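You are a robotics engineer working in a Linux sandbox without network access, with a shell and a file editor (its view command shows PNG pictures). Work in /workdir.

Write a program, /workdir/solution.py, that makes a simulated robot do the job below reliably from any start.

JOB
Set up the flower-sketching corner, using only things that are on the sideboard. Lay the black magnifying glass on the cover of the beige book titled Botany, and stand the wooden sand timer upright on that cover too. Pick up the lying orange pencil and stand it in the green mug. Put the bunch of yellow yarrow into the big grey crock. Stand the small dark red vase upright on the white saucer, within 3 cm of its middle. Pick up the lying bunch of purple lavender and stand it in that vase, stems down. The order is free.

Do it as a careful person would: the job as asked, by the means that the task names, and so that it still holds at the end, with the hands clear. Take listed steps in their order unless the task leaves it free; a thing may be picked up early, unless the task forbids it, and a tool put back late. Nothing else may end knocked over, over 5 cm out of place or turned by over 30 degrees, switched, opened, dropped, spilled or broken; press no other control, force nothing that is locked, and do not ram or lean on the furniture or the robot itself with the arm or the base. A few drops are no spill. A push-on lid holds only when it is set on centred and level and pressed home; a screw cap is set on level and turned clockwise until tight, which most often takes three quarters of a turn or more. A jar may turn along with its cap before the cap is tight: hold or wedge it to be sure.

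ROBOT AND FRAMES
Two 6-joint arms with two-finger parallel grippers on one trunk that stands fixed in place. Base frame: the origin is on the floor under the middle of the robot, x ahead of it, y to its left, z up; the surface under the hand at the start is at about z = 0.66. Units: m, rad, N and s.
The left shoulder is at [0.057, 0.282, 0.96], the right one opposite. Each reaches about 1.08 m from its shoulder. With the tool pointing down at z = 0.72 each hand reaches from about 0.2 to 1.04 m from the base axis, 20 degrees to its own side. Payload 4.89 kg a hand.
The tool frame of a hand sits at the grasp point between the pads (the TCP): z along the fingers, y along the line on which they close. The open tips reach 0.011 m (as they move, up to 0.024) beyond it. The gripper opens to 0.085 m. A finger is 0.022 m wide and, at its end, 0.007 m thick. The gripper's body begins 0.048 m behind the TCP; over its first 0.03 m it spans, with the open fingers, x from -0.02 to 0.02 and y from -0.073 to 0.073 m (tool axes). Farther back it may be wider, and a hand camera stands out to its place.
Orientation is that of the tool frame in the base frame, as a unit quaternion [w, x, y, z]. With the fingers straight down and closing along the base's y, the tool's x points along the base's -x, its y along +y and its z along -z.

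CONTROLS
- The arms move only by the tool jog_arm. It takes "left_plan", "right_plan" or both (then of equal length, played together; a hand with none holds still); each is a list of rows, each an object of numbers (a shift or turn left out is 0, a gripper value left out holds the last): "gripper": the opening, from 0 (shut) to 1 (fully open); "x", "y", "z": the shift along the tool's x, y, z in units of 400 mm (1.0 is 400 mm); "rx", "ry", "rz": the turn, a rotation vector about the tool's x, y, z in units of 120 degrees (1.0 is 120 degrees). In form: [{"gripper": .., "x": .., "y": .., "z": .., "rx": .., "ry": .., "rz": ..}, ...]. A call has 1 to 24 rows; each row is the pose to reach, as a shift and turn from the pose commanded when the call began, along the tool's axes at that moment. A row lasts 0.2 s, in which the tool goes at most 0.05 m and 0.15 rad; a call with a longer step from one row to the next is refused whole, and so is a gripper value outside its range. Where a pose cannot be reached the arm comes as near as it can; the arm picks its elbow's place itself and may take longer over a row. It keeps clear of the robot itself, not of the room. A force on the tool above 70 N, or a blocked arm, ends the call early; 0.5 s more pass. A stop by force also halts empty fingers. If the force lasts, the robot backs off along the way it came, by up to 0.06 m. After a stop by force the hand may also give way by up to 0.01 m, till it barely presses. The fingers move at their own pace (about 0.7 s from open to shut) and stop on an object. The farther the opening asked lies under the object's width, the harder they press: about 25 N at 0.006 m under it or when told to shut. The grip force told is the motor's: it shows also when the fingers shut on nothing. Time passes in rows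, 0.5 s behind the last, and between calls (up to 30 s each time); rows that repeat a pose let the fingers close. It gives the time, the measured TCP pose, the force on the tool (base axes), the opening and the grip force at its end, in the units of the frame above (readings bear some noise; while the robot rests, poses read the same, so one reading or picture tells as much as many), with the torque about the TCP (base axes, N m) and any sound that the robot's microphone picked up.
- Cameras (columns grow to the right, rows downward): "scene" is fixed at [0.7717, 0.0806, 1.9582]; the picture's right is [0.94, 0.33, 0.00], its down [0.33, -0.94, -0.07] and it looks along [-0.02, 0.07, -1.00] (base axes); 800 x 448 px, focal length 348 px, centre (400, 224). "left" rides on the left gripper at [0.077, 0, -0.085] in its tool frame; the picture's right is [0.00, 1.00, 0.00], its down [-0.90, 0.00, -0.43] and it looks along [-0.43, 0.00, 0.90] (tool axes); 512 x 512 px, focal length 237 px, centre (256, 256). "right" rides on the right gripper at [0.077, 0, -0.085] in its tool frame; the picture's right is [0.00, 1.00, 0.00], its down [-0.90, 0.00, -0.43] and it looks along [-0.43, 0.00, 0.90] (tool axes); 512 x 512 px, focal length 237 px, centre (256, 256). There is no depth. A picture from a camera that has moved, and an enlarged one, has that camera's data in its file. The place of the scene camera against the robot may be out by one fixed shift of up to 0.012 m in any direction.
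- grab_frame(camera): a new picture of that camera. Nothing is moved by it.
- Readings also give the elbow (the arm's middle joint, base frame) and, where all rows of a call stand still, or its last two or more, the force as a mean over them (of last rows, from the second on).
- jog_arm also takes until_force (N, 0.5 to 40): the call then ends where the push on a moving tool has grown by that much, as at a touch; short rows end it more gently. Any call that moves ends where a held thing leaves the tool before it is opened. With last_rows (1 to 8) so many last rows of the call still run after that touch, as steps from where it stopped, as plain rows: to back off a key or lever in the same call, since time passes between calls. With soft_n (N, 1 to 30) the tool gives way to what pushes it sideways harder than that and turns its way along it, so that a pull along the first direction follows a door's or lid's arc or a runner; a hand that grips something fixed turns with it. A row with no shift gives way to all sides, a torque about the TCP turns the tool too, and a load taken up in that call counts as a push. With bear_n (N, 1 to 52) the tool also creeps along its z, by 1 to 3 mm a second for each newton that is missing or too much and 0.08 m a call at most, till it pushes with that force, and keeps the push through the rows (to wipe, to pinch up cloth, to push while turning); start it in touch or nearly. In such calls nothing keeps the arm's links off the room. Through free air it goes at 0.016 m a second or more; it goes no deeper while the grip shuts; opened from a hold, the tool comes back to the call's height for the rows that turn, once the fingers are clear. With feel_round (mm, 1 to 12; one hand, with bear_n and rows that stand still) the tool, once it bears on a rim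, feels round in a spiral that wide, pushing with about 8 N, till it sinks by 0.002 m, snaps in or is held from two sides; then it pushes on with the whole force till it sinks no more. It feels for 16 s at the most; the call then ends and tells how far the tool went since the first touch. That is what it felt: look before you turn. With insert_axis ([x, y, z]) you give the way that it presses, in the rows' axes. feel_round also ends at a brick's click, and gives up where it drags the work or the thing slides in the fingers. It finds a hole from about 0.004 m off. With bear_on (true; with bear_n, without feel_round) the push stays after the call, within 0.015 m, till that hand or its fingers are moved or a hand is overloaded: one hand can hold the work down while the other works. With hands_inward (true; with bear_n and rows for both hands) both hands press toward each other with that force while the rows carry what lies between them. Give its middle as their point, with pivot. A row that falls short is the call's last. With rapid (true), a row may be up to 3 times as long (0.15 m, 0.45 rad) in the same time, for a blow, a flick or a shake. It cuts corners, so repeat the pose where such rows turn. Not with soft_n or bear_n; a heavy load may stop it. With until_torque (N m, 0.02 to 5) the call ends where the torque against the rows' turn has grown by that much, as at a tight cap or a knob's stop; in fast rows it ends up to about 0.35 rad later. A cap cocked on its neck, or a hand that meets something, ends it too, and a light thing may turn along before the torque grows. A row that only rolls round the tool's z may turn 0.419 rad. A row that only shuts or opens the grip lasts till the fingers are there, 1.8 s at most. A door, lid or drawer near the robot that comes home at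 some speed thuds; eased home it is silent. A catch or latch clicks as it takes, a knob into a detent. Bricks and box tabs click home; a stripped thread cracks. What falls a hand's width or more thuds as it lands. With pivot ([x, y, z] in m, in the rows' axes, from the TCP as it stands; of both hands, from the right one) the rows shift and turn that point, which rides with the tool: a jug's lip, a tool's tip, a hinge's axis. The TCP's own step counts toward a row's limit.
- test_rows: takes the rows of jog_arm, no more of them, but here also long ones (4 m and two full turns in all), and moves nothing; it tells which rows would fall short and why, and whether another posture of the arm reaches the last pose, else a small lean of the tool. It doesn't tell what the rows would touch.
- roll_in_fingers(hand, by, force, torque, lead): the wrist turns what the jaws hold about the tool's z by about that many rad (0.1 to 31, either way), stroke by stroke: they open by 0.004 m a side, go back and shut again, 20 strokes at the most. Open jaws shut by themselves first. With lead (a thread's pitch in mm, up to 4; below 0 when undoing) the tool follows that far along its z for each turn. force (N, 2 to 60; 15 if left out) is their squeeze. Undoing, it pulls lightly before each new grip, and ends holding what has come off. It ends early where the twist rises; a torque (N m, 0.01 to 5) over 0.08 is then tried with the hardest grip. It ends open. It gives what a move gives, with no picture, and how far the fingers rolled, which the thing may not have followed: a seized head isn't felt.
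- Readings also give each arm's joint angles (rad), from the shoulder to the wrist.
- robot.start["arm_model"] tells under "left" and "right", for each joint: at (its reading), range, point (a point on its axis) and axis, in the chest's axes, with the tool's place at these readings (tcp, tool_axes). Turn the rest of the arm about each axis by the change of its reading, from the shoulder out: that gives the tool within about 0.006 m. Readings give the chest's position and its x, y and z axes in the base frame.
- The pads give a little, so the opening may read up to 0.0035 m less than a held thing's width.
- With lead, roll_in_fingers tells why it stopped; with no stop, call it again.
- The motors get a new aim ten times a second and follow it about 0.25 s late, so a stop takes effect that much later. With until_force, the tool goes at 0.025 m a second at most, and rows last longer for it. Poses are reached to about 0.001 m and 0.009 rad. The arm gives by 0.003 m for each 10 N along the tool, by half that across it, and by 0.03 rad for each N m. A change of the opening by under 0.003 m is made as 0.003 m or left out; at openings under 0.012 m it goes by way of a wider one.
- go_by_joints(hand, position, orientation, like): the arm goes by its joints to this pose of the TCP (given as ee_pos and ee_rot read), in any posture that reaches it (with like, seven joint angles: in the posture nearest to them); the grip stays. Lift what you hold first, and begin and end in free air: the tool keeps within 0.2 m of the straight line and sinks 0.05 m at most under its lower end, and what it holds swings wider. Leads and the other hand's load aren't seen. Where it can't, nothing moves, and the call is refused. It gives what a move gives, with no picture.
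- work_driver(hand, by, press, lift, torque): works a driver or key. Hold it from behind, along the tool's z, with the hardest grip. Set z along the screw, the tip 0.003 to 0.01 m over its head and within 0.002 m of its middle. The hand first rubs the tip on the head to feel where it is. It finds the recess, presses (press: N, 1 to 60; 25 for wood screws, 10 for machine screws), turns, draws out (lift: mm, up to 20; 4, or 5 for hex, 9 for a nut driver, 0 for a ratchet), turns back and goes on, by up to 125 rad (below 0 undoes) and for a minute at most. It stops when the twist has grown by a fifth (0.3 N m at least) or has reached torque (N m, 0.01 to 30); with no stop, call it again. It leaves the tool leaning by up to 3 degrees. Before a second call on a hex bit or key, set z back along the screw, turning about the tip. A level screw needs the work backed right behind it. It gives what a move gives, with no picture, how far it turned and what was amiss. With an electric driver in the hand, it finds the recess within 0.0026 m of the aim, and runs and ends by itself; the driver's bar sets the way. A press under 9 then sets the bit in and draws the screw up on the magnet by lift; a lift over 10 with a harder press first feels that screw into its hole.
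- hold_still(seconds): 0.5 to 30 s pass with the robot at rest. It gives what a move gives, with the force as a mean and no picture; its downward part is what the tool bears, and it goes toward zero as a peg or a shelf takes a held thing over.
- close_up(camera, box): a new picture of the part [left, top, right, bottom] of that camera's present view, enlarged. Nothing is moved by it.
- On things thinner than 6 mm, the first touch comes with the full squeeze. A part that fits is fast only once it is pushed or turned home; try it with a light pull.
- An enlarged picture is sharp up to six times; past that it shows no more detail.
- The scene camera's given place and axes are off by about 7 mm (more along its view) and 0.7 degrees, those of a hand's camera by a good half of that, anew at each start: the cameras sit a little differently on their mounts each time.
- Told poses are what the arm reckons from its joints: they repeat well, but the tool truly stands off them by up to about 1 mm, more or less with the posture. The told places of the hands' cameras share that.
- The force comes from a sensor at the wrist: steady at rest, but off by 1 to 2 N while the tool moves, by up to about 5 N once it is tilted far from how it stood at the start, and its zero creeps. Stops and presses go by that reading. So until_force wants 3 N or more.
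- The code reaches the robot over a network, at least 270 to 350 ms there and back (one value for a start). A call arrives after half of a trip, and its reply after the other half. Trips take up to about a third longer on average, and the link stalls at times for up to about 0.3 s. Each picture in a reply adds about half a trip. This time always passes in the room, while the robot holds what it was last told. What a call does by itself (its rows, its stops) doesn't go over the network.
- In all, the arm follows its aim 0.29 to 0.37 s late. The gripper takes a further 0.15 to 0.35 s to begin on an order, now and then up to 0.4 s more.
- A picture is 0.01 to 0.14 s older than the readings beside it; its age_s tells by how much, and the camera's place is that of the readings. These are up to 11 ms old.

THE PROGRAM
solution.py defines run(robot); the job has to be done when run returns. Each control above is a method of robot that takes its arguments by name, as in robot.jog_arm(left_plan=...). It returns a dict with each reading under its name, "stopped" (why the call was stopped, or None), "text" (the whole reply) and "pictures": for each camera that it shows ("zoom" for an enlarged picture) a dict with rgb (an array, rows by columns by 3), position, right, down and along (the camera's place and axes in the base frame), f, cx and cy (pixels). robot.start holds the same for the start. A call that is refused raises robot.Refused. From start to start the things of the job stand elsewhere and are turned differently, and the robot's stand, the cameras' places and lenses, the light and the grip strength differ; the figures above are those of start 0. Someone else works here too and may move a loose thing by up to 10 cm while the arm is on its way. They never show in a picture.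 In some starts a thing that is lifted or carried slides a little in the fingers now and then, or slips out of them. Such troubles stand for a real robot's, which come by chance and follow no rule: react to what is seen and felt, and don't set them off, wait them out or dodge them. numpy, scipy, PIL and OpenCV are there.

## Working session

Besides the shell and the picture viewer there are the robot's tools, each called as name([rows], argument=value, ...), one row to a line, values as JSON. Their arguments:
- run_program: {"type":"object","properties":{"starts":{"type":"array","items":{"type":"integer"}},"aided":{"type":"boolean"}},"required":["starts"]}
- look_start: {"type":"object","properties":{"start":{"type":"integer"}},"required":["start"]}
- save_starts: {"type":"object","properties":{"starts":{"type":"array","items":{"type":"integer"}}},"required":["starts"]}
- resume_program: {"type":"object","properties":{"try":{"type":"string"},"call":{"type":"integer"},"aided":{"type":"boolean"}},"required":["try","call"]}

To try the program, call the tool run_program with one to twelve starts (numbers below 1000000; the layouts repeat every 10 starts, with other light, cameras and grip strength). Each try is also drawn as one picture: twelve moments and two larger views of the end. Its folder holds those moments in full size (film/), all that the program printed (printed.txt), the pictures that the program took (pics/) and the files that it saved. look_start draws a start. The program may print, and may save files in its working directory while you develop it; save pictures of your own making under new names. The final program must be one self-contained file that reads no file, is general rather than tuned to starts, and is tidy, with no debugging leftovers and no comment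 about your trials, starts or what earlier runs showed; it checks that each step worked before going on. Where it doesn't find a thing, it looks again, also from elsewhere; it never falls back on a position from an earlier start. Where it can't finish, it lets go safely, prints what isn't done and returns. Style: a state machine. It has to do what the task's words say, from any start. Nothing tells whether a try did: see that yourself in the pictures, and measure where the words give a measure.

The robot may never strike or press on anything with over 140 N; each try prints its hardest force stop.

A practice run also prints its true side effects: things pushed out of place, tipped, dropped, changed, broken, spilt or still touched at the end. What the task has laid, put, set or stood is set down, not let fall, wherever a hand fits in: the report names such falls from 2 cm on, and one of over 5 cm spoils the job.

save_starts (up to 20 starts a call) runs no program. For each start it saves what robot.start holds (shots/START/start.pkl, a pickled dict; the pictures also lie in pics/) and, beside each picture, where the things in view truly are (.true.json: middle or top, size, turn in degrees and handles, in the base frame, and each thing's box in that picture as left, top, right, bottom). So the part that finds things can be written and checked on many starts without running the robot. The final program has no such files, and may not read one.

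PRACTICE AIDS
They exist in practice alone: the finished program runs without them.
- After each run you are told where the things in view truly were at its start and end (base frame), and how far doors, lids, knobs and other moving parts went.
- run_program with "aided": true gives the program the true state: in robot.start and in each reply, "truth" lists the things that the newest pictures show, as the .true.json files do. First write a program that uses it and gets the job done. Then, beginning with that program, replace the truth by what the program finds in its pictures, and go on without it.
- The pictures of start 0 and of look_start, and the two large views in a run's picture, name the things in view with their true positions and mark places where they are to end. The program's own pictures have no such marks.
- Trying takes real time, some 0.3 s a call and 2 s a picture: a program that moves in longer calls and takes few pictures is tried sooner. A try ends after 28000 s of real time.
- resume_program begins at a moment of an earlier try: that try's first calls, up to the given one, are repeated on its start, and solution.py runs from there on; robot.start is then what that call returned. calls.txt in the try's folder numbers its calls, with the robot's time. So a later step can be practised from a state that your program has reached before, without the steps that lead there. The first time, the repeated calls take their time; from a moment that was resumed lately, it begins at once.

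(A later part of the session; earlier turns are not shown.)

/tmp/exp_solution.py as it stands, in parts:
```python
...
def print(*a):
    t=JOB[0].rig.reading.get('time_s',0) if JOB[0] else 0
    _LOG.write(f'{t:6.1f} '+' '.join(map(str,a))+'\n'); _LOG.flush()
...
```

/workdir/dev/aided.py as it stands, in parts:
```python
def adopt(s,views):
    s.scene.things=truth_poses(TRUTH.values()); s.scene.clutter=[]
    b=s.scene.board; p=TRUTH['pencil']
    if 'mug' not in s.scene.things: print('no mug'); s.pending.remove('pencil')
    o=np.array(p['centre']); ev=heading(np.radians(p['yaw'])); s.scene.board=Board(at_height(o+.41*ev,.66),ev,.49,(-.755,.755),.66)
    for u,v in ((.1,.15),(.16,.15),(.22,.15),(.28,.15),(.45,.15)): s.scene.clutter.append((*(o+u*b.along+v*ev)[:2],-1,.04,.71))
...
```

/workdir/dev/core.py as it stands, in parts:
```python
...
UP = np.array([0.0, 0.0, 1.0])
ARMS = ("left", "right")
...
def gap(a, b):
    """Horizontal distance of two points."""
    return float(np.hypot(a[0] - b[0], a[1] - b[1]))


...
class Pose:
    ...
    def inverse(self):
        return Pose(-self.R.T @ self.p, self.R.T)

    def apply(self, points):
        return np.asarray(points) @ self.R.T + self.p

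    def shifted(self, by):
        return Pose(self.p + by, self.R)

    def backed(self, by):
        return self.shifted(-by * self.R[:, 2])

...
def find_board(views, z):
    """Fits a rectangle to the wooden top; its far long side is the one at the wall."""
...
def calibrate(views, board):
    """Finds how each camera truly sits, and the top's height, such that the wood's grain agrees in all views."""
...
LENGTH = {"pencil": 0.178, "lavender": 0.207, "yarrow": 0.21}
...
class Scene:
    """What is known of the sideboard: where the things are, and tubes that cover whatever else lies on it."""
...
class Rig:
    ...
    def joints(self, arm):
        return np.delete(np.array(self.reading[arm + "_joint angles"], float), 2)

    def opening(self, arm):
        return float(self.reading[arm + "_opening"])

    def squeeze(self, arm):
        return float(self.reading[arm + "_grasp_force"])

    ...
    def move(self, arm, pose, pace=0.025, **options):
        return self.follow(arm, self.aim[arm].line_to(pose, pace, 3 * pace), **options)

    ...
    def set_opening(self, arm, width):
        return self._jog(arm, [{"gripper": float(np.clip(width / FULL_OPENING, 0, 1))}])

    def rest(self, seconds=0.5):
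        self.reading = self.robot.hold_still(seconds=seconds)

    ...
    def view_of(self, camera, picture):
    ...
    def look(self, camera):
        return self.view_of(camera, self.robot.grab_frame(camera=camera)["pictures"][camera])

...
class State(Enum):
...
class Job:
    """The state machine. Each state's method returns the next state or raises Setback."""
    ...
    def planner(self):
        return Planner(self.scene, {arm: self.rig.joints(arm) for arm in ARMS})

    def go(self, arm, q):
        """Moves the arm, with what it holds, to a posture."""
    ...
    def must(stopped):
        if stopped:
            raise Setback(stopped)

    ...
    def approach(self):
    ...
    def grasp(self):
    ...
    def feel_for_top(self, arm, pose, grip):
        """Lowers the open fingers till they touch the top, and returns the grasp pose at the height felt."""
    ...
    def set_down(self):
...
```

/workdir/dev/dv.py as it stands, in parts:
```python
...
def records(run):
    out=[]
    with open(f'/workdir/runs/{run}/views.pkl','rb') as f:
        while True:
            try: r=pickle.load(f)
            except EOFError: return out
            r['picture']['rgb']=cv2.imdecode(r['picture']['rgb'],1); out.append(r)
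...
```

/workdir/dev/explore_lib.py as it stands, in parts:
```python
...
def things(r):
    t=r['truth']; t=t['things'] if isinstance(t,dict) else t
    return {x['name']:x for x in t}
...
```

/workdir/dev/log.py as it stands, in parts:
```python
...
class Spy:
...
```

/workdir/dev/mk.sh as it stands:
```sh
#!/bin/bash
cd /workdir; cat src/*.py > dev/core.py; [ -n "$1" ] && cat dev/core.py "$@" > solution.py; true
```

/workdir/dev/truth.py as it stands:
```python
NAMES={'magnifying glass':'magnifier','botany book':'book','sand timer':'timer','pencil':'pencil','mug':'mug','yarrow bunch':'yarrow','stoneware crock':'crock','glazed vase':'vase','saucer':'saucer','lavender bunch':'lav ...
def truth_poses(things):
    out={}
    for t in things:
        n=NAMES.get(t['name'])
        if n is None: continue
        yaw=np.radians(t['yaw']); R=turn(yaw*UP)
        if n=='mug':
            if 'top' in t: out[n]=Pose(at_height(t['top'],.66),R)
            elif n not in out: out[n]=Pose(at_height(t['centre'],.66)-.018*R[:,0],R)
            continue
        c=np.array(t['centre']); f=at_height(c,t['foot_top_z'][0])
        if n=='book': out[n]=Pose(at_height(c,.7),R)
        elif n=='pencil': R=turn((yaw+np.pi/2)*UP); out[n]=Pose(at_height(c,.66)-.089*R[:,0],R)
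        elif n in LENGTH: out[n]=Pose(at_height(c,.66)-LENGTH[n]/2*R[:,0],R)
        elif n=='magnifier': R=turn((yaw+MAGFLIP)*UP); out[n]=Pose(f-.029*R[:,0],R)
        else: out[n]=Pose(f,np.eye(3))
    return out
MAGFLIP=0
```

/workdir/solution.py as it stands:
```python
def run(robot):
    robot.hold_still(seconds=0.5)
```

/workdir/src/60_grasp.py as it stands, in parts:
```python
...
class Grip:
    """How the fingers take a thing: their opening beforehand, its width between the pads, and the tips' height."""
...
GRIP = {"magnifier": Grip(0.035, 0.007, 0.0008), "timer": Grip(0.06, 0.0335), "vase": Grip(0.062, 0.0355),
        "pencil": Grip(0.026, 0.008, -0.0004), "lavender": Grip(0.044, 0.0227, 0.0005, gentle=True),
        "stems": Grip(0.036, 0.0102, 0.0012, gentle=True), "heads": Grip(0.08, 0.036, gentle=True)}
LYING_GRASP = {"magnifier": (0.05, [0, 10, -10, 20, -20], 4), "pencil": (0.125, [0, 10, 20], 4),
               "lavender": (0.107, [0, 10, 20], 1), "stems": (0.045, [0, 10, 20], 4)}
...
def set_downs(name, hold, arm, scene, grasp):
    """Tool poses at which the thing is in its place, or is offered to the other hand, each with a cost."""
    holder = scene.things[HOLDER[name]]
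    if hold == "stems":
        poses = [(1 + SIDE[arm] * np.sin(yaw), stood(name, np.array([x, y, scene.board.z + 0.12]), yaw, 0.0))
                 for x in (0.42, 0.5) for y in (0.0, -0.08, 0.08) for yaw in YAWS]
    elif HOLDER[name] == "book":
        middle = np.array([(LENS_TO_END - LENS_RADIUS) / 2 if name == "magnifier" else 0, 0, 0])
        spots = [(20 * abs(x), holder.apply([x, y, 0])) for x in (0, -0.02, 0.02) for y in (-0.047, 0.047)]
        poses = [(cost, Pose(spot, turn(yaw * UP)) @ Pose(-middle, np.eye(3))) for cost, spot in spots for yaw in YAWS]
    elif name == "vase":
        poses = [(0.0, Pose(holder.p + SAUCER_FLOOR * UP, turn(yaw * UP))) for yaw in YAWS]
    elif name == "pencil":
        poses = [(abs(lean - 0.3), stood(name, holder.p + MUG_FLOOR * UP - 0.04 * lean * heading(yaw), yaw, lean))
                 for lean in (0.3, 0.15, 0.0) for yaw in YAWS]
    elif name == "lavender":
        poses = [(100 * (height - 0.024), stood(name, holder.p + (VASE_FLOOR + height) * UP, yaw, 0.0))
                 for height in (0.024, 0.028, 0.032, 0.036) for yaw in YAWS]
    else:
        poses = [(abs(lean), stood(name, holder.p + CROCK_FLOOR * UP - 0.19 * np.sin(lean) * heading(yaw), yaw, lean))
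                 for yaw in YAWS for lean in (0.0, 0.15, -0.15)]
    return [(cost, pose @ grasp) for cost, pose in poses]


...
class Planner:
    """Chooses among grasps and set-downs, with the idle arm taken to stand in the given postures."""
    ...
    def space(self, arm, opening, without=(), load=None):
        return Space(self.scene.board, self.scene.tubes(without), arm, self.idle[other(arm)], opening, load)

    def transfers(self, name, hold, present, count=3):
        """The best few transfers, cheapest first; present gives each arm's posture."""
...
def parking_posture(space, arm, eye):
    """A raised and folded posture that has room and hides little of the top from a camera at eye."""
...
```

View /workdir/dev/o.png

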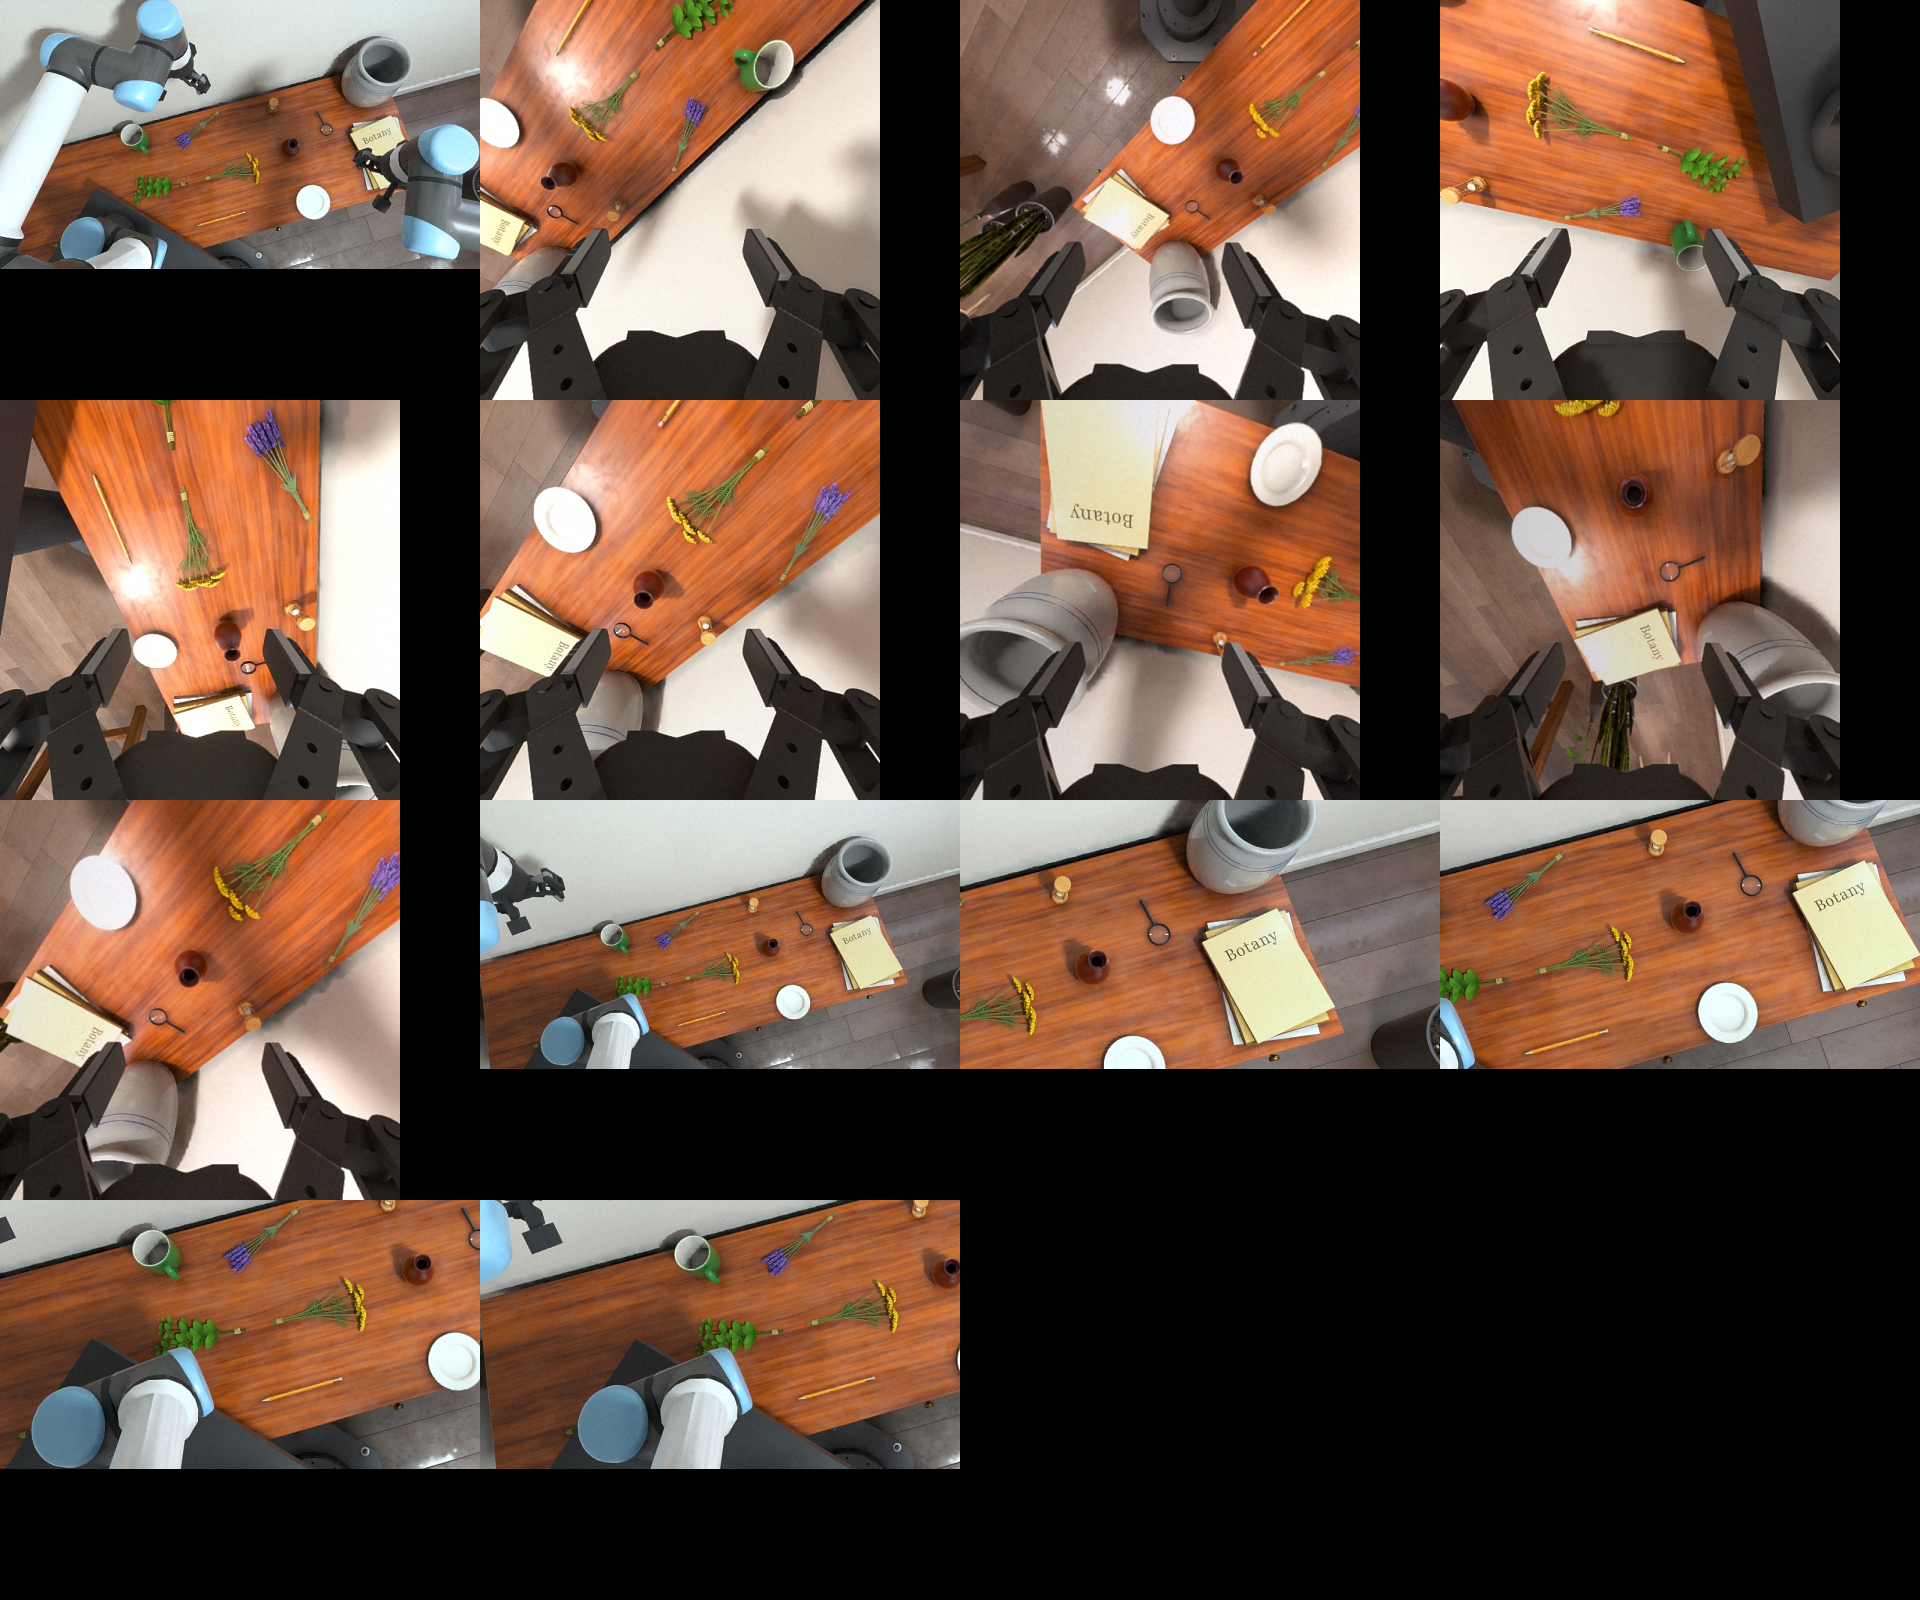

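```bash
cd /workdir; cat > dev/c1.py <<'E'
exec(open('/workdir/dev/dv.py').read())
import core
out={}
for k in sys.argv[1:]:
    R=records(k); S=[r for r in R if r['state']=='survey']
    V=[view_of(r,{}) for r in S]
    t0=time.time(); b=find_board(V,.66); t1=time.time()
    err,z=calibrate(V,b); t2=time.time()
    print(k,len(V),f'board {t1-t0:.1f}s cal {t2-t1:.1f}s z',round(z,4),'ends',np.round(b.ends,2),'depth',b.depth)
    for c,e in err.items(): print('   ',c,(e[:3]*1000).round(1),np.degrees(e[3:]).round(2))
    out[k]=(err,z)
pickle.dump(out,open('/tmp/cal.pkl','wb'))
print(R[0]['truth']['saucer'])
E
python dev/c1.py 013_start2{0..9}
```

```text
013_start20 14 board 1.3s cal 6.0s z 0.6612 ends [-0.74  0.65] depth 0.488
    left [0.3 3.8 1.2] [ 0.12  0.62 -0.14]
    right [ 4.2 -2.3  5.1] [ 0.35 -0.03 -0.32]
    scene [0. 0. 0.] [0. 0. 0.]
013_start21 14 board 1.3s cal 6.1s z 0.6603 ends [-0.72  0.61] depth 0.488
    left [-7.5  1.2 -0.9] [-0.08 -0.25  0.12]
    right [-3.  -3.1  0. ] [-0.09 -0.06  0.12]
    scene [0. 0. 0.] [0. 0. 0.]
013_start22 14 board 1.3s cal 5.4s z 0.6594 ends [-0.89  0.59] depth 0.488
    left [ 3.2 -1.8  0.2] [-0.06  0.25  0.19]
    right [ 0.6  1.6 -2.7] [ 0.23 -0.14 -0.04]
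    scene [0. 0. 0.] [0. 0. 0.]
013_start23 14 board 1.3s cal 5.7s z 0.6609 ends [-0.8   0.56] depth 0.488
    left [-2.9  0.7 -5.2] [ 0.25  0.03 -0.56]
    right [-1.1 -3.8  7.3] [ 0.05  0.25 -0.39]
    scene [0. 0. 0.] [0. 0. 0.]
013_start24 14 board 1.3s cal 5.3s z 0.6605 ends [-0.66  0.65] depth 0.496
    left [-0.5 -2.5  2.3] [-0.08 -0.37  0.  ]
    right [-3.9 -4.3 -3.6] [-0.42 -0.5   0.4 ]
    scene [0. 0. 0.] [0. 0. 0.]
013_start25 14 board 1.3s cal 5.6s z 0.6605 ends [-0.36  0.94] depth 0.496
    left [-3.7 -1.9  0.2] [-0.02 -0.03 -0.24]
    right [-3.4  1.   1.6] [0.25 0.18 0.32]
    scene [0. 0. 0.] [0. 0. 0.]
013_start26 14 board 1.3s cal 5.4s z 0.6619 ends [-0.68  0.62] depth 0.496
    left [-1.4  1.4 -0.5] [-0.23  0.11  0.12]
    right [-0.5  2.2 10.7] [-0.27 -0.14  0.64]
    scene [0. 0. 0.] [0. 0. 0.]
013_start27 14 board 1.3s cal 6.0s z 0.6575 ends [-0.85  0.55] depth 0.504
    left [ 0.7 -4.7 -6.7] [-0.07 -0.11  0.34]
    right [-1.3  2.8 -5.4] [-0.75  0.57 -0.07]
    scene [0. 0. 0.] [0. 0. 0.]
013_start28 14 board 1.3s cal 6.5s z 0.6617 ends [-0.78  0.64] depth 0.488
    left [-2.6  2.2 -4.9] [0.15 0.12 0.31]
    right [-0.2 -1.6 13.4] [ 0.15 -0.11  0.2 ]
    scene [0. 0. 0.] [0. 0. 0.]
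013_start29 14 board 1.2s cal 6.2s z 0.6581 ends [-0.75  0.6 ] depth 0.496
    left [-2.9 -0.3 -4.7] [0.01 0.01 0.47]
    right [-0.6  0.1 -5.8] [-0.11  0.08  0.2 ]
    scene [0. 0. 0.] [0. 0. 0.]
{'name': 'saucer', 'centre': [0.552, -0.066, 0.669], 'size': [0.12, 0.12, 0.018], 'yaw': -48.0, 'tilt': 0, 'foot_top_z': [0.66, 0.678]}
```

```bash
cd /workdir; grep -h RESULT runs/014_*/log.txt runs/015_*/log.txt | grep -v "pencil.*held" | cut -c1-260; grep -h "RESULT pencil" runs/015_*/log.txt | grep "6.6:" | cut -c1-300
```

```text
  20.9 RESULT pencil 0 gentle 0 [] LOST 4.8/0 fz 1.0
 603.8 RESULT lavender 0.07 20 ['16.3/0', '12.4/0', '9.2/1', '7.9/14'] held 7.9/14 fz 0.7 6.0/11 6.0/11 6.0/10
 646.9 RESULT lavender 0.08 0 ['16.1/0', '14.9/6'] held 14.9/6 fz 0.5 14.9/6 14.9/6 14.4/6
 692.6 RESULT lavender 0.08 20 ['15.6/0', '12.7/0', '8.9/2', '7.6/17'] held 7.6/17 fz 0.0 7.2/15 7.2/15 7.2/15
 733.8 RESULT lavender 0.09 0 ['20.4/15'] held 20.4/15 fz 0.7 20.4/15 20.4/16 20.4/15
 775.1 RESULT lavender 0.09 20 ['18.7/9'] held 18.7/9 fz 0.7 18.7/9 18.7/9 18.4/10
 815.9 RESULT lavender 0.1 0 ['21.6/24'] held 21.6/24 fz 0.9 21.6/18 21.6/18 21.6/18
 856.9 RESULT lavender 0.1 20 ['21.6/18'] held 21.6/18 fz 0.1 21.6/19 21.6/18 21.6/18
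  77.3 RESULT fail 'NoneType' object is not subscriptable
 320.4 RESULT fail 'NoneType' object is not subscriptable
 518.3 RESULT lavender 0.07 20 ['16.4/0', '12.4/0', '9.2/1', '8.8/5'] held 8.8/5 fz 0.5 8.8/5 8.8/5 8.4/6
 561.4 RESULT lavender 0.08 0 ['16.4/1', '15.6/9'] held 15.6/9 fz -0.2 15.6/9 15.6/8 15.6/9
 607.1 RESULT lavender 0.08 20 ['15.6/0', '14.0/3', '9.2/1', '8.0/18'] held 8.0/18 fz 0.4 7.6/17 7.6/16 7.6/16
 648.2 RESULT lavender 0.09 0 ['20.8/14'] held 20.8/14 fz 0.2 20.8/14 20.8/14 20.8/14
 689.7 RESULT lavender 0.09 20 ['19.6/11'] held 19.6/11 fz 0.4 19.6/10 19.6/10 19.6/10
 730.8 RESULT lavender 0.1 0 ['22.8/21'] held 22.8/21 fz 0.6 22.4/20 22.4/20 22.4/21
 773.0 RESULT lavender 0.1 20 ['22.4/21'] held 22.4/21 fz 0.5 22.0/20 22.0/20 22.0/20
  74.3 RESULT fail 'NoneType' object is not subscriptable
 310.4 RESULT fail 'NoneType' object is not subscriptable
 462.7 RESULT fail 'NoneType' object is not subscriptable
 467.9 RESULT fail 'NoneType' object is not subscriptable
 473.0 RESULT fail 'NoneType' object is not subscriptable
 478.4 RESULT fail 'NoneType' object is not subscriptable
 483.5 RESULT fail 'NoneType' object is not subscriptable
 488.8 RESULT fail 'NoneType' object is not subscriptable
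 494.0 RESULT fail 'NoneType' object is not subscriptable
 468.9 RESULT lavender right 0.107 0 held 19.8:22.3/14 19.8:22.1/6 19.8:21.6/6 19.8:21.6/6 19.8:19.6/0 21.1/2 21.1/3 21.1/2 20.8/3 off [ 2.4902  1.1528 -2.0616] tilt 90 exp 90
 565.6 RESULT lavender left 0.107 20 held 19.8:20.4/2 19.8:19.9/3 19.8:20.8/2 19.8:20.4/2 19.8:28.3/0 20.4/1 19.9/0 19.9/0 19.9/0 off [-234.8832  175.2054  183.9438] tilt 2 exp 90
 627.2 RESULT lavender left 0.102 20 held 22.3/6 22.3/6 22.3/7 22.3/7 off [-0.7271 -0.198  -1.7155] tilt 88 exp 90
 687.8 RESULT lavender left 0.112 10 held 20.4/2 20.4/2 20.4/1 20.4/1 off [ 0.7371  0.9445 -1.9791] tilt 86 exp 90
 784.1 RESULT yarrow left 0.045 10 held 7.2:10.3/14 7.2:10.0/13 7.2:10.0/13 7.2:10.0/14 7.2:10.0/14 7.2:10.0/14 7.2:10.0/15 7.2:10.0/14 7.2:10.0/15 7.2:9.6/16 9.6/17 9.2/16 9.2/16 9.2/16 off [-0.0696 -0.9435  5.5531] tilt 91 exp 90
 337.9 RESULT no plan lavender 0.107 0
 437.9 RESULT lavender right 0.107 20 held 19.8:23.1/9 19.8:24.0/11 19.8:24.0/10 19.8:24.3/11 19.8:24.0/10 24.0/11 24.0/11 23.7/10 23.7/10 off [-0.9067  1.1865 -0.5097] tilt 89 exp 90
 472.4 RESULT lavender right 0.102 20 LOST stopped in row 4 (right hand): the held thing 26.7/16 26.7/16
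 476.2 RESULT no plan lavender 0.112 10
 588.4 RESULT yarrow left 0.045 10 held 7.2:10.5/8 7.2:10.5/13 7.2:10.5/11 7.2:10.5/11 7.2:10.5/8 7.2:10.5/7 7.2:10.5/13 7.2:10.5/12 7.2:10.5/11 7.2:10.5/8 10.5/7 9.9/6 9.9/6 9.9/6 off [ 1.0104 -1.214  -2.611 ] tilt 83 exp 90
 386.6 RESULT no plan lavender 0.107 0
 465.6 RESULT lavender right 0.107 20 held 19.8:23.6/10 19.8:24.0/11 19.8:24.0/11 19.8:24.0/11 19.8:24.0/11 24.0/11 24.0/10 24.0/11 24.0/10 off [0.4928 1.3069 0.0911] tilt 90 exp 90
 524.0 RESULT lavender right 0.102 20 LOST stopped in row 13 (right hand): the held thin 24.8/16 24.8/16 24.8/16 24.8/16 off [-0.7564 -1.0179 -1.2597] tilt 88 exp 90
 527.7 RESULT no plan lavender 0.112 10
 538.1 RESULT no plan yarrow 0.045 10
 378.7 RESULT no plan lavender 0.107 0
 378.7 RESULT no plan lavender 0.107 20
 378.7 RESULT no plan lavender 0.102 20
 378.7 RESULT no plan lavender 0.112 10
 435.8 RESULT yarrow right 0.045 10 LOST stopped in row 11 (right hand): the held thin 7.2:9.9/16 7.2:9.9/6 7.2:9.9/8 7.2:9.6/16 7.2:9.9/7 7.2:9.9/5 7.2:9.6/8 7.2:9.9/6 7.2:9.6/16 7.2:9.6/7 9.6/6 9.6/4
 116.9 RESULT pencil left 0.125 0 held 6.6:8.4/6 6.1:8.4/22 5.8:8.4/21 5.0:8.4/23 4.0:8.4/22 6.6:8.4/4 6.1:8.4/23 5.8:8.4/21 5.0:8.4/24 4.0:8.4/22 6.6:8.4/5 6.1:8.4/22 5.8:8.4/21 5.0:8.4/23 4.0:8.4/23 8.4/30 8.4/29 8.4/30 8.4/30 off [ 0.3739  0.3967 -2.3189] tilt 163 exp 73
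 114.3 RESULT pencil left 0.125 0 held 6.6:8.4/18 6.1:8.4/19 5.8:8.4/19 5.0:8.4/8 4.0:8.4/21 6.6:8.4/4 6.1:8.4/5 5.8:8.4/6 5.0:8.4/20 4.0:8.4/20 6.6:8.4/4 6.1:8.4/5 5.8:8.4/5 5.0:8.4/19 4.0:8.4/20 8.4/26 8.4/26 8.4/25 8.4/26 off [ 1.2504 -0.6593 -0.7169] tilt 17 exp 73
 114.1 RESULT pencil right 0.125 0 held 6.6:8.4/6 6.1:8.4/8 5.8:8.4/9 5.0:8.4/9 4.0:8.4/15 6.6:8.4/4 6.1:8.4/7 5.8:8.4/8 5.0:8.4/8 4.0:8.4/16 6.6:8.4/4 6.1:8.4/7 5.8:8.4/9 5.0:8.4/8 4.0:8.4/15 8.4/37 8.4/37 8.4/37 8.4/37 off [-1.0257  0.3458 -0.7919] tilt 17 exp 73
 114.1 RESULT pencil right 0.125 0 held 6.6:8.3/4 6.1:8.3/7 5.8:8.3/8 5.0:8.3/26 4.0:8.3/26 6.6:8.3/6 6.1:8.3/7 5.8:8.3/8 5.0:8.3/26 4.0:8.3/27 6.6:8.3/6 6.1:8.3/7 5.8:8.3/7 5.0:8.3/25 4.0:8.3/27 8.3/33 8.3/33 8.3/33 8.3/32 off [ 0.5257 -0.186  -0.8496] tilt 17 exp 73
```

```bash
cd /workdir; for k in 0 1 2 3 4 5 6 7 8 9; do echo "-- 2$k"; awk '/CHOOSE/{n=$3} n=="lavender" && /asked|tighten|hold |set down|grasp:|carry:/' runs/013_start2$k/log.txt | cut -c1-90 | tr '\n' ';' | sed 's/  */ /g; s/ None//g' | cut -c1-900; echo; done
```

```text
-- 20
 294.0 ODD jog_arm ['stopped in row 7 (left hand): the force on the tool changed by as ; 299.3 asked 0.021 0.022 2.5; 300.7 asked 0.0179 0.0171 1.7; 302.0 asked 0.0148 0.0159 4.4; 305.5 hold 0.0159 4.3 [ 0. -0.5 -0.4]; 309.8 carry: stopped in row 9 (left hand): the held thing left the tool; the commanded po; 325.1 ODD jog_arm ['stopped in row 6 (left hand): the force on the tool changed by as ; 330.3 asked 0.021 0.022 5.2; 331.6 grasp: stopped in row 3 (left hand): the held thing left the tool; the commanded po; 346.8 ODD jog_arm ['stopped in row 6 (left hand): the force on the tool changed by as ; 351.7 asked 0.021 0.022 3.2; 353.3 asked 0.0179 0.0168 0.9; 354.8 asked 0.0148 0.0159 4.0; 356.2 asked 0.0117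 0.0157 13.7; 359.8 hold 0.0151 13.7 [ 0.1 0.6 -1.1]; 361.9 carry: stopped in row 7 (left hand): the held thing left the tool; the commanded po; 377.2 ODD jog_arm ['stopped in row 7 (le

-- 21
 337.8 ODD jog_arm ['stopped in row 10 (left hand): the force on the tool changed by as; 343.9 asked 0.021 0.0224 3.3; 345.4 asked 0.0179 0.0194 4.6; 346.6 grasp: stopped in row 2 (left hand): the held thing left the tool; the commanded po; 363.5 ODD jog_arm ['stopped in row 7 (left hand): the force on the tool changed by as ; 369.1 asked 0.021 0.022 2.3; 370.9 asked 0.0179 0.0179 1.2 stopped in row 1 (left hand): the held thing left the tool;; 372.5 asked 0.0148 0.0156 3.9; 374.2 asked 0.0117 0.0152 10.4; 377.6 hold 0.0152 10.2 [-0.7 1.3 -1.3]; 390.1 hold 0.0152 10.4 [-1.8 2.7 -1.1]; 415.5 set down 0.0002 False [-2.3 3. -0.6] 0.0152 10.5;

-- 22
 287.9 ODD jog_arm ['stopped in row 7 (right hand): the force on the tool changed by as; 293.2 asked 0.021 0.0204 2.7; 294.8 asked 0.0179 0.018 3.7; 297.2 asked 0.0148 0.0161 1.6 stopped in row 1 (right hand): the held thing left the tool; 299.4 asked 0.0117 0.0144 6.5; 302.7 hold 0.0144 6.8 [-0.6 -0.5 -0.2]; 310.2 hold 0.0144 6.8 [ 0.5 2.7 -3.7]; 348.9 set down -0.0007 False [ 0.3 3.3 -3.2] 0.0144 7.1;

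-- 23
 297.1 ODD jog_arm ['stopped in row 9 (right hand): the force on the tool changed by as; 303.0 asked 0.021 0.0228 2.9; 304.8 asked 0.0179 0.0165 0.0 stopped in row 1 (right hand): the held thing left the tool; 307.0 asked 0.0148 0.0159 2.7; 308.6 asked 0.0117 0.0156 9.7; 312.1 grasp: stopped in row 4 (right hand): the held thing left the tool; the commanded p; 327.8 ODD jog_arm ['stopped in row 8 (right hand): the force on the tool changed by as; 333.9 asked 0.021 0.0228 5.3; 335.2 grasp: stopped in row 4 (right hand): the held thing left the tool; the commanded p; 350.8 ODD jog_arm ['stopped in row 8 (right hand): the force on the tool changed by as; 356.3 asked 0.021 0.0228 3.5; 358.7 asked 0.0179 0.0204 6.9; 362.4 hold 0.0192 3.5 [ 0.6 -1.1 -0.3]; 364.6 carry: stopped in row 6 (right hand): the held thing left the tool; the commanded p; 380.2 ODD jog_arm ['stopped in row 8 (right hand

-- 24
 315.6 ODD jog_arm ['stopped in row 8 (right hand): the force on the tool changed by as; 321.8 asked 0.021 0.022 0.3 stopped in row 1 (right hand): the held thing left the tool; ; 323.2 asked 0.0179 0.0176 0.6; 324.8 asked 0.0148 0.0159 2.4; 326.4 asked 0.0117 0.0156 10.3; 329.9 hold 0.0156 10.2 [ 0.6 -0.2 -0.6]; 337.3 hold 0.0156 10.1 [-0.2 0. -1.2]; 376.9 set down 0.0002 False [ 0.1 -0.4 -1.4] 0.0156 9.5;

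-- 25
 315.9 ODD jog_arm ['stopped in row 8 (left hand): the force on the tool changed by as ; 321.6 asked 0.021 0.0215 4.2; 323.0 grasp: stopped in row 3 (left hand): the held thing left the tool; the commanded po; 338.9 ODD jog_arm ['stopped in row 7 (left hand): the force on the tool changed by as ; 344.3 asked 0.021 0.0222 3.3; 346.0 asked 0.0179 0.0187 0.0 stopped in row 1 (left hand): the held thing left the tool;; 348.0 asked 0.0148 0.0152 0.6 stopped in row 1 (left hand): the held thing left the tool;; 350.2 asked 0.0117 0.0144 9.5; 353.7 hold 0.0144 9.6 [ 0.3 0.3 -1. ]; 365.2 hold 0.0144 10.0 [-0.3 1.4 -0.6]; 390.3 set down -0.0001 False [-0.2 1. -0.1] 0.0144 9.4;

-- 26
 292.6 ODD jog_arm ['stopped in row 8 (right hand): the force on the tool changed by as; 298.1 asked 0.021 0.0221 1.4; 300.1 asked 0.0179 0.0165 1.6 stopped in row 1 (right hand): the held thing left the tool; 302.3 asked 0.0148 0.0244 0.0; 303.6 asked 0.0117 0.0152 8.9; 306.9 hold 0.0152 9.1 [0.9 0.5 0.7]; 317.5 hold 0.0152 8.5 [-1.9 0.3 0.6]; 347.0 set down -0.0003 False [-1.9 -0.1 0.6] 0.0152 8.5;

-- 27
 302.3 ODD jog_arm ['stopped in row 8 (right hand): the force on the tool changed by as; 307.7 asked 0.021 0.022 2.0; 309.2 asked 0.0179 0.0168 0.5; 310.6 asked 0.0148 0.0159 4.2; 314.2 hold 0.0159 4.0 [-0.1 1.1 -0.8]; 322.1 hold 0.0159 3.8 [-0.1 -1.6 -0.2]; 348.7 set down -0.0007 False [ 0.2 -1.2 -0.4] 0.0159 4.2;

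-- 28
 286.8 ODD jog_arm ['stopped in row 9 (right hand): the force on the tool changed by as; 292.5 asked 0.021 0.0237 5.1; 296.0 hold 0.0237 4.8 [ 0.9 -1.3 0.2]; 297.7 carry: stopped in row 4 (right hand): the held thing left the tool; the commanded p; 312.4 ODD jog_arm ['stopped in row 9 (right hand): the force on the tool changed by as; 319.1 asked 0.021 0.0211 0.8 stopped in row 1 (right hand): the held thing left the tool;; 320.6 asked 0.0179 0.0173 0.1; 322.2 asked 0.0148 0.0163 4.1; 325.5 hold 0.0163 3.4 [ 1.3 -0.6 -0.2]; 339.1 hold 0.0163 4.3 [ 3.6 -0.9 1. ]; 364.6 set down -0.0003 False [ 3.8 -1.6 1.8] 0.0163 4.0;

-- 29
```

```bash
cd /workdir; ls runs/015_start22 | head -20; for d in runs/01[1-8]_*; do echo "$d: $(grep -rih -m1 'broke' $d/*.txt | cut -c1-400 | head -2)"; done; sed -n 155,166p runs/015_start22/calls.txt | cut -c1-250
```

```text
calls.txt
film
film.png
log.txt
pics
printed.txt
solution.py
views.pkl
runs/011_start2: 
runs/011_start3: 
runs/011_start8: 
runs/012_start4: 
runs/012_start9: 
runs/013_start20: 
runs/013_start21: 
runs/013_start22: 
runs/013_start23: 
runs/013_start24: 
runs/013_start25: 
runs/013_start26: 
runs/013_start27: 
runs/013_start28: 
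runs/013_start29: 
runs/014_start22: 
runs/014_start24: 
runs/014_start28: 
runs/015_start22: 
runs/015_start23: 
runs/015_start24: 
runs/015_start28: 
runs/016_start22: 
runs/017_start22: 
runs/018_start22: 
155 388.1 s grab_frame
156 389.9 s jog_arm
157 390.3 s grab_frame
158 393.0 s jog_arm
159 395.3 s jog_arm
160 396.5 s jog_arm
161 398.9 s jog_arm
162 401.1 s jog_arm
163 402.9 s jog_arm
164 404.5 s jog_arm
165 406.5 s jog_arm
166 408.0 s jog_arm
```

```bash
cd /workdir; cat > dev/exp.py <<'E'
def st(rig,arm): return f'{rig.opening(arm)*1000:.1f}/{rig.squeeze(arm):.0f}'
def tr(n): t=TRUTH[n]; return t['tilt']
def relocate(s,name,arm):
    old=s.scene.things[name]; s.rig.look(arm); new=truth_poses(TRUTH.values())[name]
    s.scene.things[name]=new; return gap(old.p,new.p)
Job.relocate=relocate
def gently(rig,arm,asked,log):
    for k in range(16):
        stop=rig.set_opening(arm,asked); log.append(f'{asked*1000:.1f}:'+st(rig,arm)+'!'*bool(stop))
        if stop: continue
        if rig.squeeze(arm)>=5.5 or asked<.008: return
        if rig.squeeze(arm)>1.5: rig.set_opening(arm,asked+.0035); asked-=.0014
        else: asked-=.00305
def cycle(s,name,hold,at,lean,w):
    rig=s.rig; LYING_GRASP[hold]=(at,[lean],1); key={'lavender':'lavender bunch','yarrow':'yarrow bunch'}[name]
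    GRIP[hold]=Grip(w+.026,w,.001,gentle=True)
    for k in range(3):
        if TRUTH[key]['centre'][2]<.6 or TRUTH[key]['centre'][2]>.69: print('RESULT gone'); return
        s.scene.things[name]=truth_poses(TRUTH.values())[name]
        ts=Planner(s.scene,s.parking).transfers(name,hold,{a:rig.joints(a) for a in ARMS},1)
        if not ts: print('RESULT no plan',name,at,lean); return
        t=s.transfer=ts[0]; s.scene.things[name]=t.thing; arm=t.arm
        if s.approach() is State.GRASP:
            pose=s.scene.things[name]@t.grasp; rig.move(arm,pose.backed(.04))
            if s.relocate(name,arm)<.004: break
            rig.move(arm,pose.backed(.11))
    pose=s.feel_for_top(arm,pose,GRIP[hold]); log=[]
    gently(rig,arm,w+.008,log); log=log[-4:]+['|']
    s.held[arm]=t; res='held'
    try:
        s.must(rig.move(arm,pose.shifted(.015*UP),.005)); s.must(rig.move(arm,pose.shifted(.07*UP),.014)); q=rig.joints(arm); log.append(st(rig,arm))
        s.go(arm,t.set_down.q_above); log.append(st(rig,arm)); rig.rest(15); rig.look(arm); log.append(st(rig,arm))
        exp=rig.pose(arm)@t.grasp.inverse(); log.append(f"off {((np.array(TRUTH[key]['centre'])-exp.apply([LENGTH[name]/2,0,.011]))@exp.R*1000).round()} tilt {tr(key)}")
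        s.go(arm,q); s.must(rig.move(arm,pose.shifted(.002*UP),.01))
    except Setback as e: res='LOST '+str(e)[:20]; pose=rig.pose(arm)
    s.held.clear(); print('RESULT',name,arm,at,lean,res,*log)
    rig.set_opening(arm,GRIP[hold].opening); rig.move(arm,pose.backed(.08)); rig.look(arm); rig.look('scene')
def run(robot):
    s=JOB[0]=Job(Spy(robot)); rig=s.rig
    views=[rig.view_of(c,robot.start['pictures'][c]) for c in ('scene',*ARMS)]
    s.scene=Scene(find_board(views,.66)); s.adopt(views)
    s.parking={a:parking_posture(s.planner().space(a,.085),a,views[0].pose.p) for a in ARMS}
    L,Y='lavender','yarrow'
    for args in [(L,L,.14,0,.018),(L,L,.14,20,.018),(L,L,.15,10,.02),(L,L,.136,10,.017),(Y,'stems',.07,10,.016),(Y,'stems',.085,0,.024),(Y,'stems',.1,10,.032),(Y,'stems',.12,10,.04)]:
        try: cycle(s,*args)
        except Setback as e: print('RESULT fail',args[:4],e); s.held.clear(); rig.set_opening(s.transfer.arm,.04); rig.move(s.transfer.arm,rig.aim[s.transfer.arm].shifted(.08*UP))
E
sed -i 's/for height in (0.024, 0.028, 0.032, 0.036) for yaw in YAWS\]/for height in (0.0, 0.008, 0.016) for yaw in YAWS]/; s/(100 \* (height - 0.024), stood/(100 * height, stood/' src/60_grasp.py
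bash dev/mk.sh dev/truth.py dev/log.py dev/aided.py dev/exp.py; grep -n "100 \* height" -A1 solution.py
```

```text
890:        poses = [(100 * height, stood(name, holder.p + (VASE_FLOOR + height) * UP, yaw, 0.0))
891-                 for height in (0.0, 0.008, 0.016) for yaw in YAWS]
```

run_program(starts=[20,22,24,25,28], aided=true)

```text
start 20: the program ran to its end; ended at 309 s after 151 calls; force stops 0; side effects: cut yarrow broken; cut lavender broken; picture: runs/019_start20/film.png
truly, at the start (base frame, m): magnifying glass middle [0.772, 0.004, 0.664], turned 54.0 degrees; botany book middle [0.773, -0.237, 0.696], turned -36.0 degrees; sand timer middle [0.727, 0.198, 0.7], turned 89.0 degrees; pencil middle [0.276, 0.162, 0.664], turned 45.0 degrees; mug top [0.371, 0.572, 0.667], turned -111.0 degrees; yarrow bunch middle [0.435, 0.211, 0.678], turned -49.0 degrees; stoneware crock middle [0.969, -0.066, 0.779], turned 126.0 degrees; glazed vase middle [0.616, 0.067, 0.715], turned 80.0 degrees; saucer middle [0.489, -0.094, 0.669], turned -133.0 degrees; lavender bunch middle [0.525, 0.402, 0.671], turned 161.0 degrees; red vase top [0.616, 0.067, 0.665], turned 80.0 degrees
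truly, at the end (base frame, m): magnifying glass middle [0.772, 0.004, 0.664], turned 54.0 degrees; botany book middle [0.773, -0.237, 0.696], turned -36.0 degrees; sand timer middle [0.727, 0.198, 0.7], turned 89.0 degrees; pencil middle [0.276, 0.162, 0.664], turned 45.0 degrees; mug top [0.371, 0.572, 0.667], turned -111.0 degrees; yarrow bunch middle [0.432, 0.188, 0.678], turned -30.0 degrees; stoneware crock middle [0.969, -0.066, 0.779], turned 126.0 degrees; glazed vase middle [0.616, 0.067, 0.715], turned 80.0 degrees; saucer middle [0.489, -0.094, 0.669], turned -133.0 degrees; lavender bunch middle [0.55, 0.359, 0.671], turned 132.0 degrees; mint bunch middle [0.264, 0.411, 0.67], turned 127.0 degrees; mug middle [0.365, 0.555, 0.707], turned -111.0 degrees; middle sideboard door middle [0.232, 0.11, 0.399], turned to 0.0 degrees (shut 0.0, open 100.0)
truly, parts that move: middle sideboard door turns from 0 (shut) to 100 (open) degrees: 0 at the start, 0 to 0 on the way, 0 at the end

start 22: the program ran to its end; ended at 540 s after 219 calls; force stops 0; side effects: red vase tipped; cut yarrow broken; cut lavender broken; picture: runs/019_start22/film.png
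truly, at the start (base frame, m): magnifying glass middle [0.609, -0.114, 0.664], turned 29.0 degrees; botany book middle [0.809, -0.272, 0.696], turned -36.0 degrees; sand timer middle [0.742, 0.152, 0.7], turned -59.0 degrees; pencil middle [0.312, 0.127, 0.664], turned 45.0 degrees; mug top [0.604, 0.356, 0.667], turned 152.0 degrees; yarrow bunch middle [0.471, 0.176, 0.678], turned -49.0 degrees; stoneware crock middle [0.989, -0.078, 0.779], turned 47.0 degrees; glazed vase middle [0.7, 0.021, 0.715], turned 92.0 degrees; saucer middle [0.545, -0.01, 0.669], turned -45.0 degrees; lavender bunch middle [0.582, 0.224, 0.671], turned -45.0 degrees; red vase top [0.7, 0.021, 0.665], turned 92.0 degrees
truly, at the end (base frame, m): magnifying glass middle [0.609, -0.114, 0.664], turned 29.0 degrees; botany book middle [0.809, -0.272, 0.696], turned -36.0 degrees; sand timer middle [0.742, 0.152, 0.7], turned -59.0 degrees; pencil middle [0.312, 0.127, 0.664], turned 45.0 degrees; mug top [0.604, 0.356, 0.667], turned 152.0 degrees; yarrow bunch middle [0.457, 0.229, 0.678], turned -30.0 degrees; stoneware crock middle [0.989, -0.078, 0.779], turned 47.0 degrees; glazed vase middle [0.788, -0.017, 0.695], turned 80.0 degrees; saucer middle [0.545, -0.01, 0.669], turned -45.0 degrees; lavender bunch middle [0.587, 0.228, 0.671], turned -46.0 degrees; red vase top [0.741, -0.002, 0.687], turned 80.0 degrees; mug middle [0.588, 0.365, 0.707], turned 152.0 degrees; mint bunch middle [0.3, 0.376, 0.67], turned 127.0 degrees; middle sideboard door middle [0.267, 0.074, 0.399], turned to 0.0 degrees (shut 0.0, open 100.0)
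truly, parts that move: middle sideboard door turns from 0 (shut) to 100 (open) degrees: 0 at the start, 0 to 0 on the way, 0 at the end

start 24: the program ran to its end; ended at 291 s after 132 calls; force stops 0; side effects: cut yarrow on the floor; cut yarrow was dropped, not set down; picture: runs/019_start24/film.png
truly, at the start (base frame, m): magnifying glass middle [0.525, -0.178, 0.664], turned 170.0 degrees; botany book middle [0.738, -0.272, 0.696], turned -36.0 degrees; sand timer middle [0.791, 0.07, 0.7], turned 2.0 degrees; pencil middle [0.241, 0.127, 0.664], turned 45.0 degrees; mug top [0.476, 0.414, 0.667], turned -138.0 degrees; yarrow bunch middle [0.4, 0.176, 0.678], turned -49.0 degrees; stoneware crock middle [0.867, -0.077, 0.779], turned -45.0 degrees; glazed vase middle [0.636, 0.108, 0.715], turned 106.0 degrees; saucer middle [0.541, 0.005, 0.669], turned -64.0 degrees; lavender bunch middle [0.518, 0.228, 0.671], turned -52.0 degrees
truly, at the end (base frame, m): botany book middle [0.738, -0.272, 0.696], turned -36.0 degrees; sand timer middle [0.791, 0.07, 0.7], turned 2.0 degrees; pencil middle [0.241, 0.127, 0.664], turned 45.0 degrees; mug top [0.476, 0.414, 0.667], turned -138.0 degrees; yarrow bunch middle [0.133, -0.362, 0.007], turned 96.0 degrees; stoneware crock middle [0.867, -0.077, 0.779], turned -45.0 degrees; glazed vase middle [0.636, 0.108, 0.715], turned 106.0 degrees; saucer middle [0.541, 0.005, 0.669], turned -64.0 degrees; lavender bunch middle [0.517, 0.227, 0.671], turned -53.0 degrees; tea plant book middle [0.738, -0.272, 0.687], turned -45.0 degrees; field notebook middle [0.738, -0.272, 0.677], turned -44.0 degrees; wild herb book middle [0.738, -0.272, 0.666], turned -53.0 degrees
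truly, parts that move: middle sideboard door turns from 0 (shut) to 100 (open) degrees: 0 at the start, 0 to 0 on the way, 0 at the end

start 25: the program ran to its end; ended at 430 s after 181 calls; force stops 0; side effects: none; picture: runs/019_start25/film.png
truly, at the start (base frame, m): magnifying glass middle [0.42, -0.177, 0.664], turned -146.0 degrees; botany book middle [0.479, -0.415, 0.696], turned -81.0 degrees; sand timer middle [0.699, -0.134, 0.7], turned -176.0 degrees; pencil middle [0.41, 0.219, 0.664], turned 0.0 degrees; mug top [0.768, 0.438, 0.667], turned 170.0 degrees; yarrow bunch middle [0.557, 0.141, 0.678], turned -94.0 degrees; stoneware crock middle [0.708, -0.368, 0.779], turned -90.0 degrees; glazed vase middle [0.597, -0.21, 0.715], turned 13.0 degrees; saucer middle [0.575, -0.063, 0.669], turned 164.0 degrees; lavender bunch middle [0.764, 0.052, 0.671], turned 115.0 degrees
truly, at the end (base frame, m): magnifying glass middle [0.42, -0.177, 0.664], turned -146.0 degrees; botany book middle [0.479, -0.415, 0.696], turned -81.0 degrees; sand timer middle [0.699, -0.134, 0.7], turned -176.0 degrees; pencil middle [0.41, 0.219, 0.664], turned 0.0 degrees; mug top [0.768, 0.438, 0.667], turned 170.0 degrees; yarrow bunch middle [0.533, 0.117, 0.678], turned -93.0 degrees; stoneware crock middle [0.708, -0.368, 0.779], turned -90.0 degrees; glazed vase middle [0.597, -0.21, 0.715], turned 13.0 degrees; saucer middle [0.575, -0.063, 0.669], turned 164.0 degrees; lavender bunch middle [0.756, 0.049, 0.671], turned 114.0 degrees; red vase top [0.597, -0.21, 0.665], turned 13.0 degrees; mint bunch middle [0.578, 0.404, 0.67], turned 82.0 degrees; mug middle [0.75, 0.441, 0.707], turned 170.0 degrees; middle sideboard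 door middle [0.342, 0.213, 0.399], turned to 0.0 degrees (shut 0.0, open 100.0)
truly, parts that move: middle sideboard door turns from 0 (shut) to 100 (open) degrees: 0 at the start, 0 to 0 on the way, 0 at the end

start 28: the program ran to its end; ended at 205 s after 89 calls; force stops 0; side effects: none; picture: runs/019_start28/film.png
truly, at the start (base frame, m): magnifying glass middle [0.691, -0.126, 0.664], turned 154.0 degrees; botany book middle [0.809, -0.272, 0.696], turned -36.0 degrees; sand timer middle [0.879, 0.053, 0.7], turned 141.0 degrees; pencil middle [0.312, 0.127, 0.664], turned 45.0 degrees; mug top [0.443, 0.47, 0.667], turned 152.0 degrees; yarrow bunch middle [0.471, 0.176, 0.678], turned -49.0 degrees; stoneware crock middle [0.938, -0.077, 0.779], turned -45.0 degrees; glazed vase middle [0.788, 0.003, 0.715], turned 177.0 degrees; saucer middle [0.561, -0.022, 0.669], turned 129.0 degrees; lavender bunch middle [0.702, 0.225, 0.671], turned -25.0 degrees
truly, at the end (base frame, m): magnifying glass middle [0.691, -0.126, 0.664], turned 154.0 degrees; botany book middle [0.809, -0.272, 0.696], turned -36.0 degrees; sand timer middle [0.879, 0.053, 0.7], turned 141.0 degrees; pencil middle [0.312, 0.127, 0.664], turned 45.0 degrees; yarrow bunch middle [0.452, 0.165, 0.678], turned -37.0 degrees; stoneware crock middle [0.938, -0.077, 0.779], turned -45.0 degrees; glazed vase middle [0.788, 0.003, 0.715], turned 177.0 degrees; saucer middle [0.561, -0.022, 0.669], turned 129.0 degrees; lavender bunch middle [0.702, 0.225, 0.671], turned -25.0 degrees; mint bunch middle [0.3, 0.376, 0.67], turned 127.0 degrees; mug middle [0.427, 0.479, 0.707], turned 152.0 degrees; middle sideboard door middle [0.267, 0.074, 0.399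], turned to 0.0 degrees (shut 0.0, open 100.0)
truly, parts that move: middle sideboard door turns from 0 (shut) to 100 (open) degrees: 0 at the start, 0 to 0 on the way, 0 at the end
```

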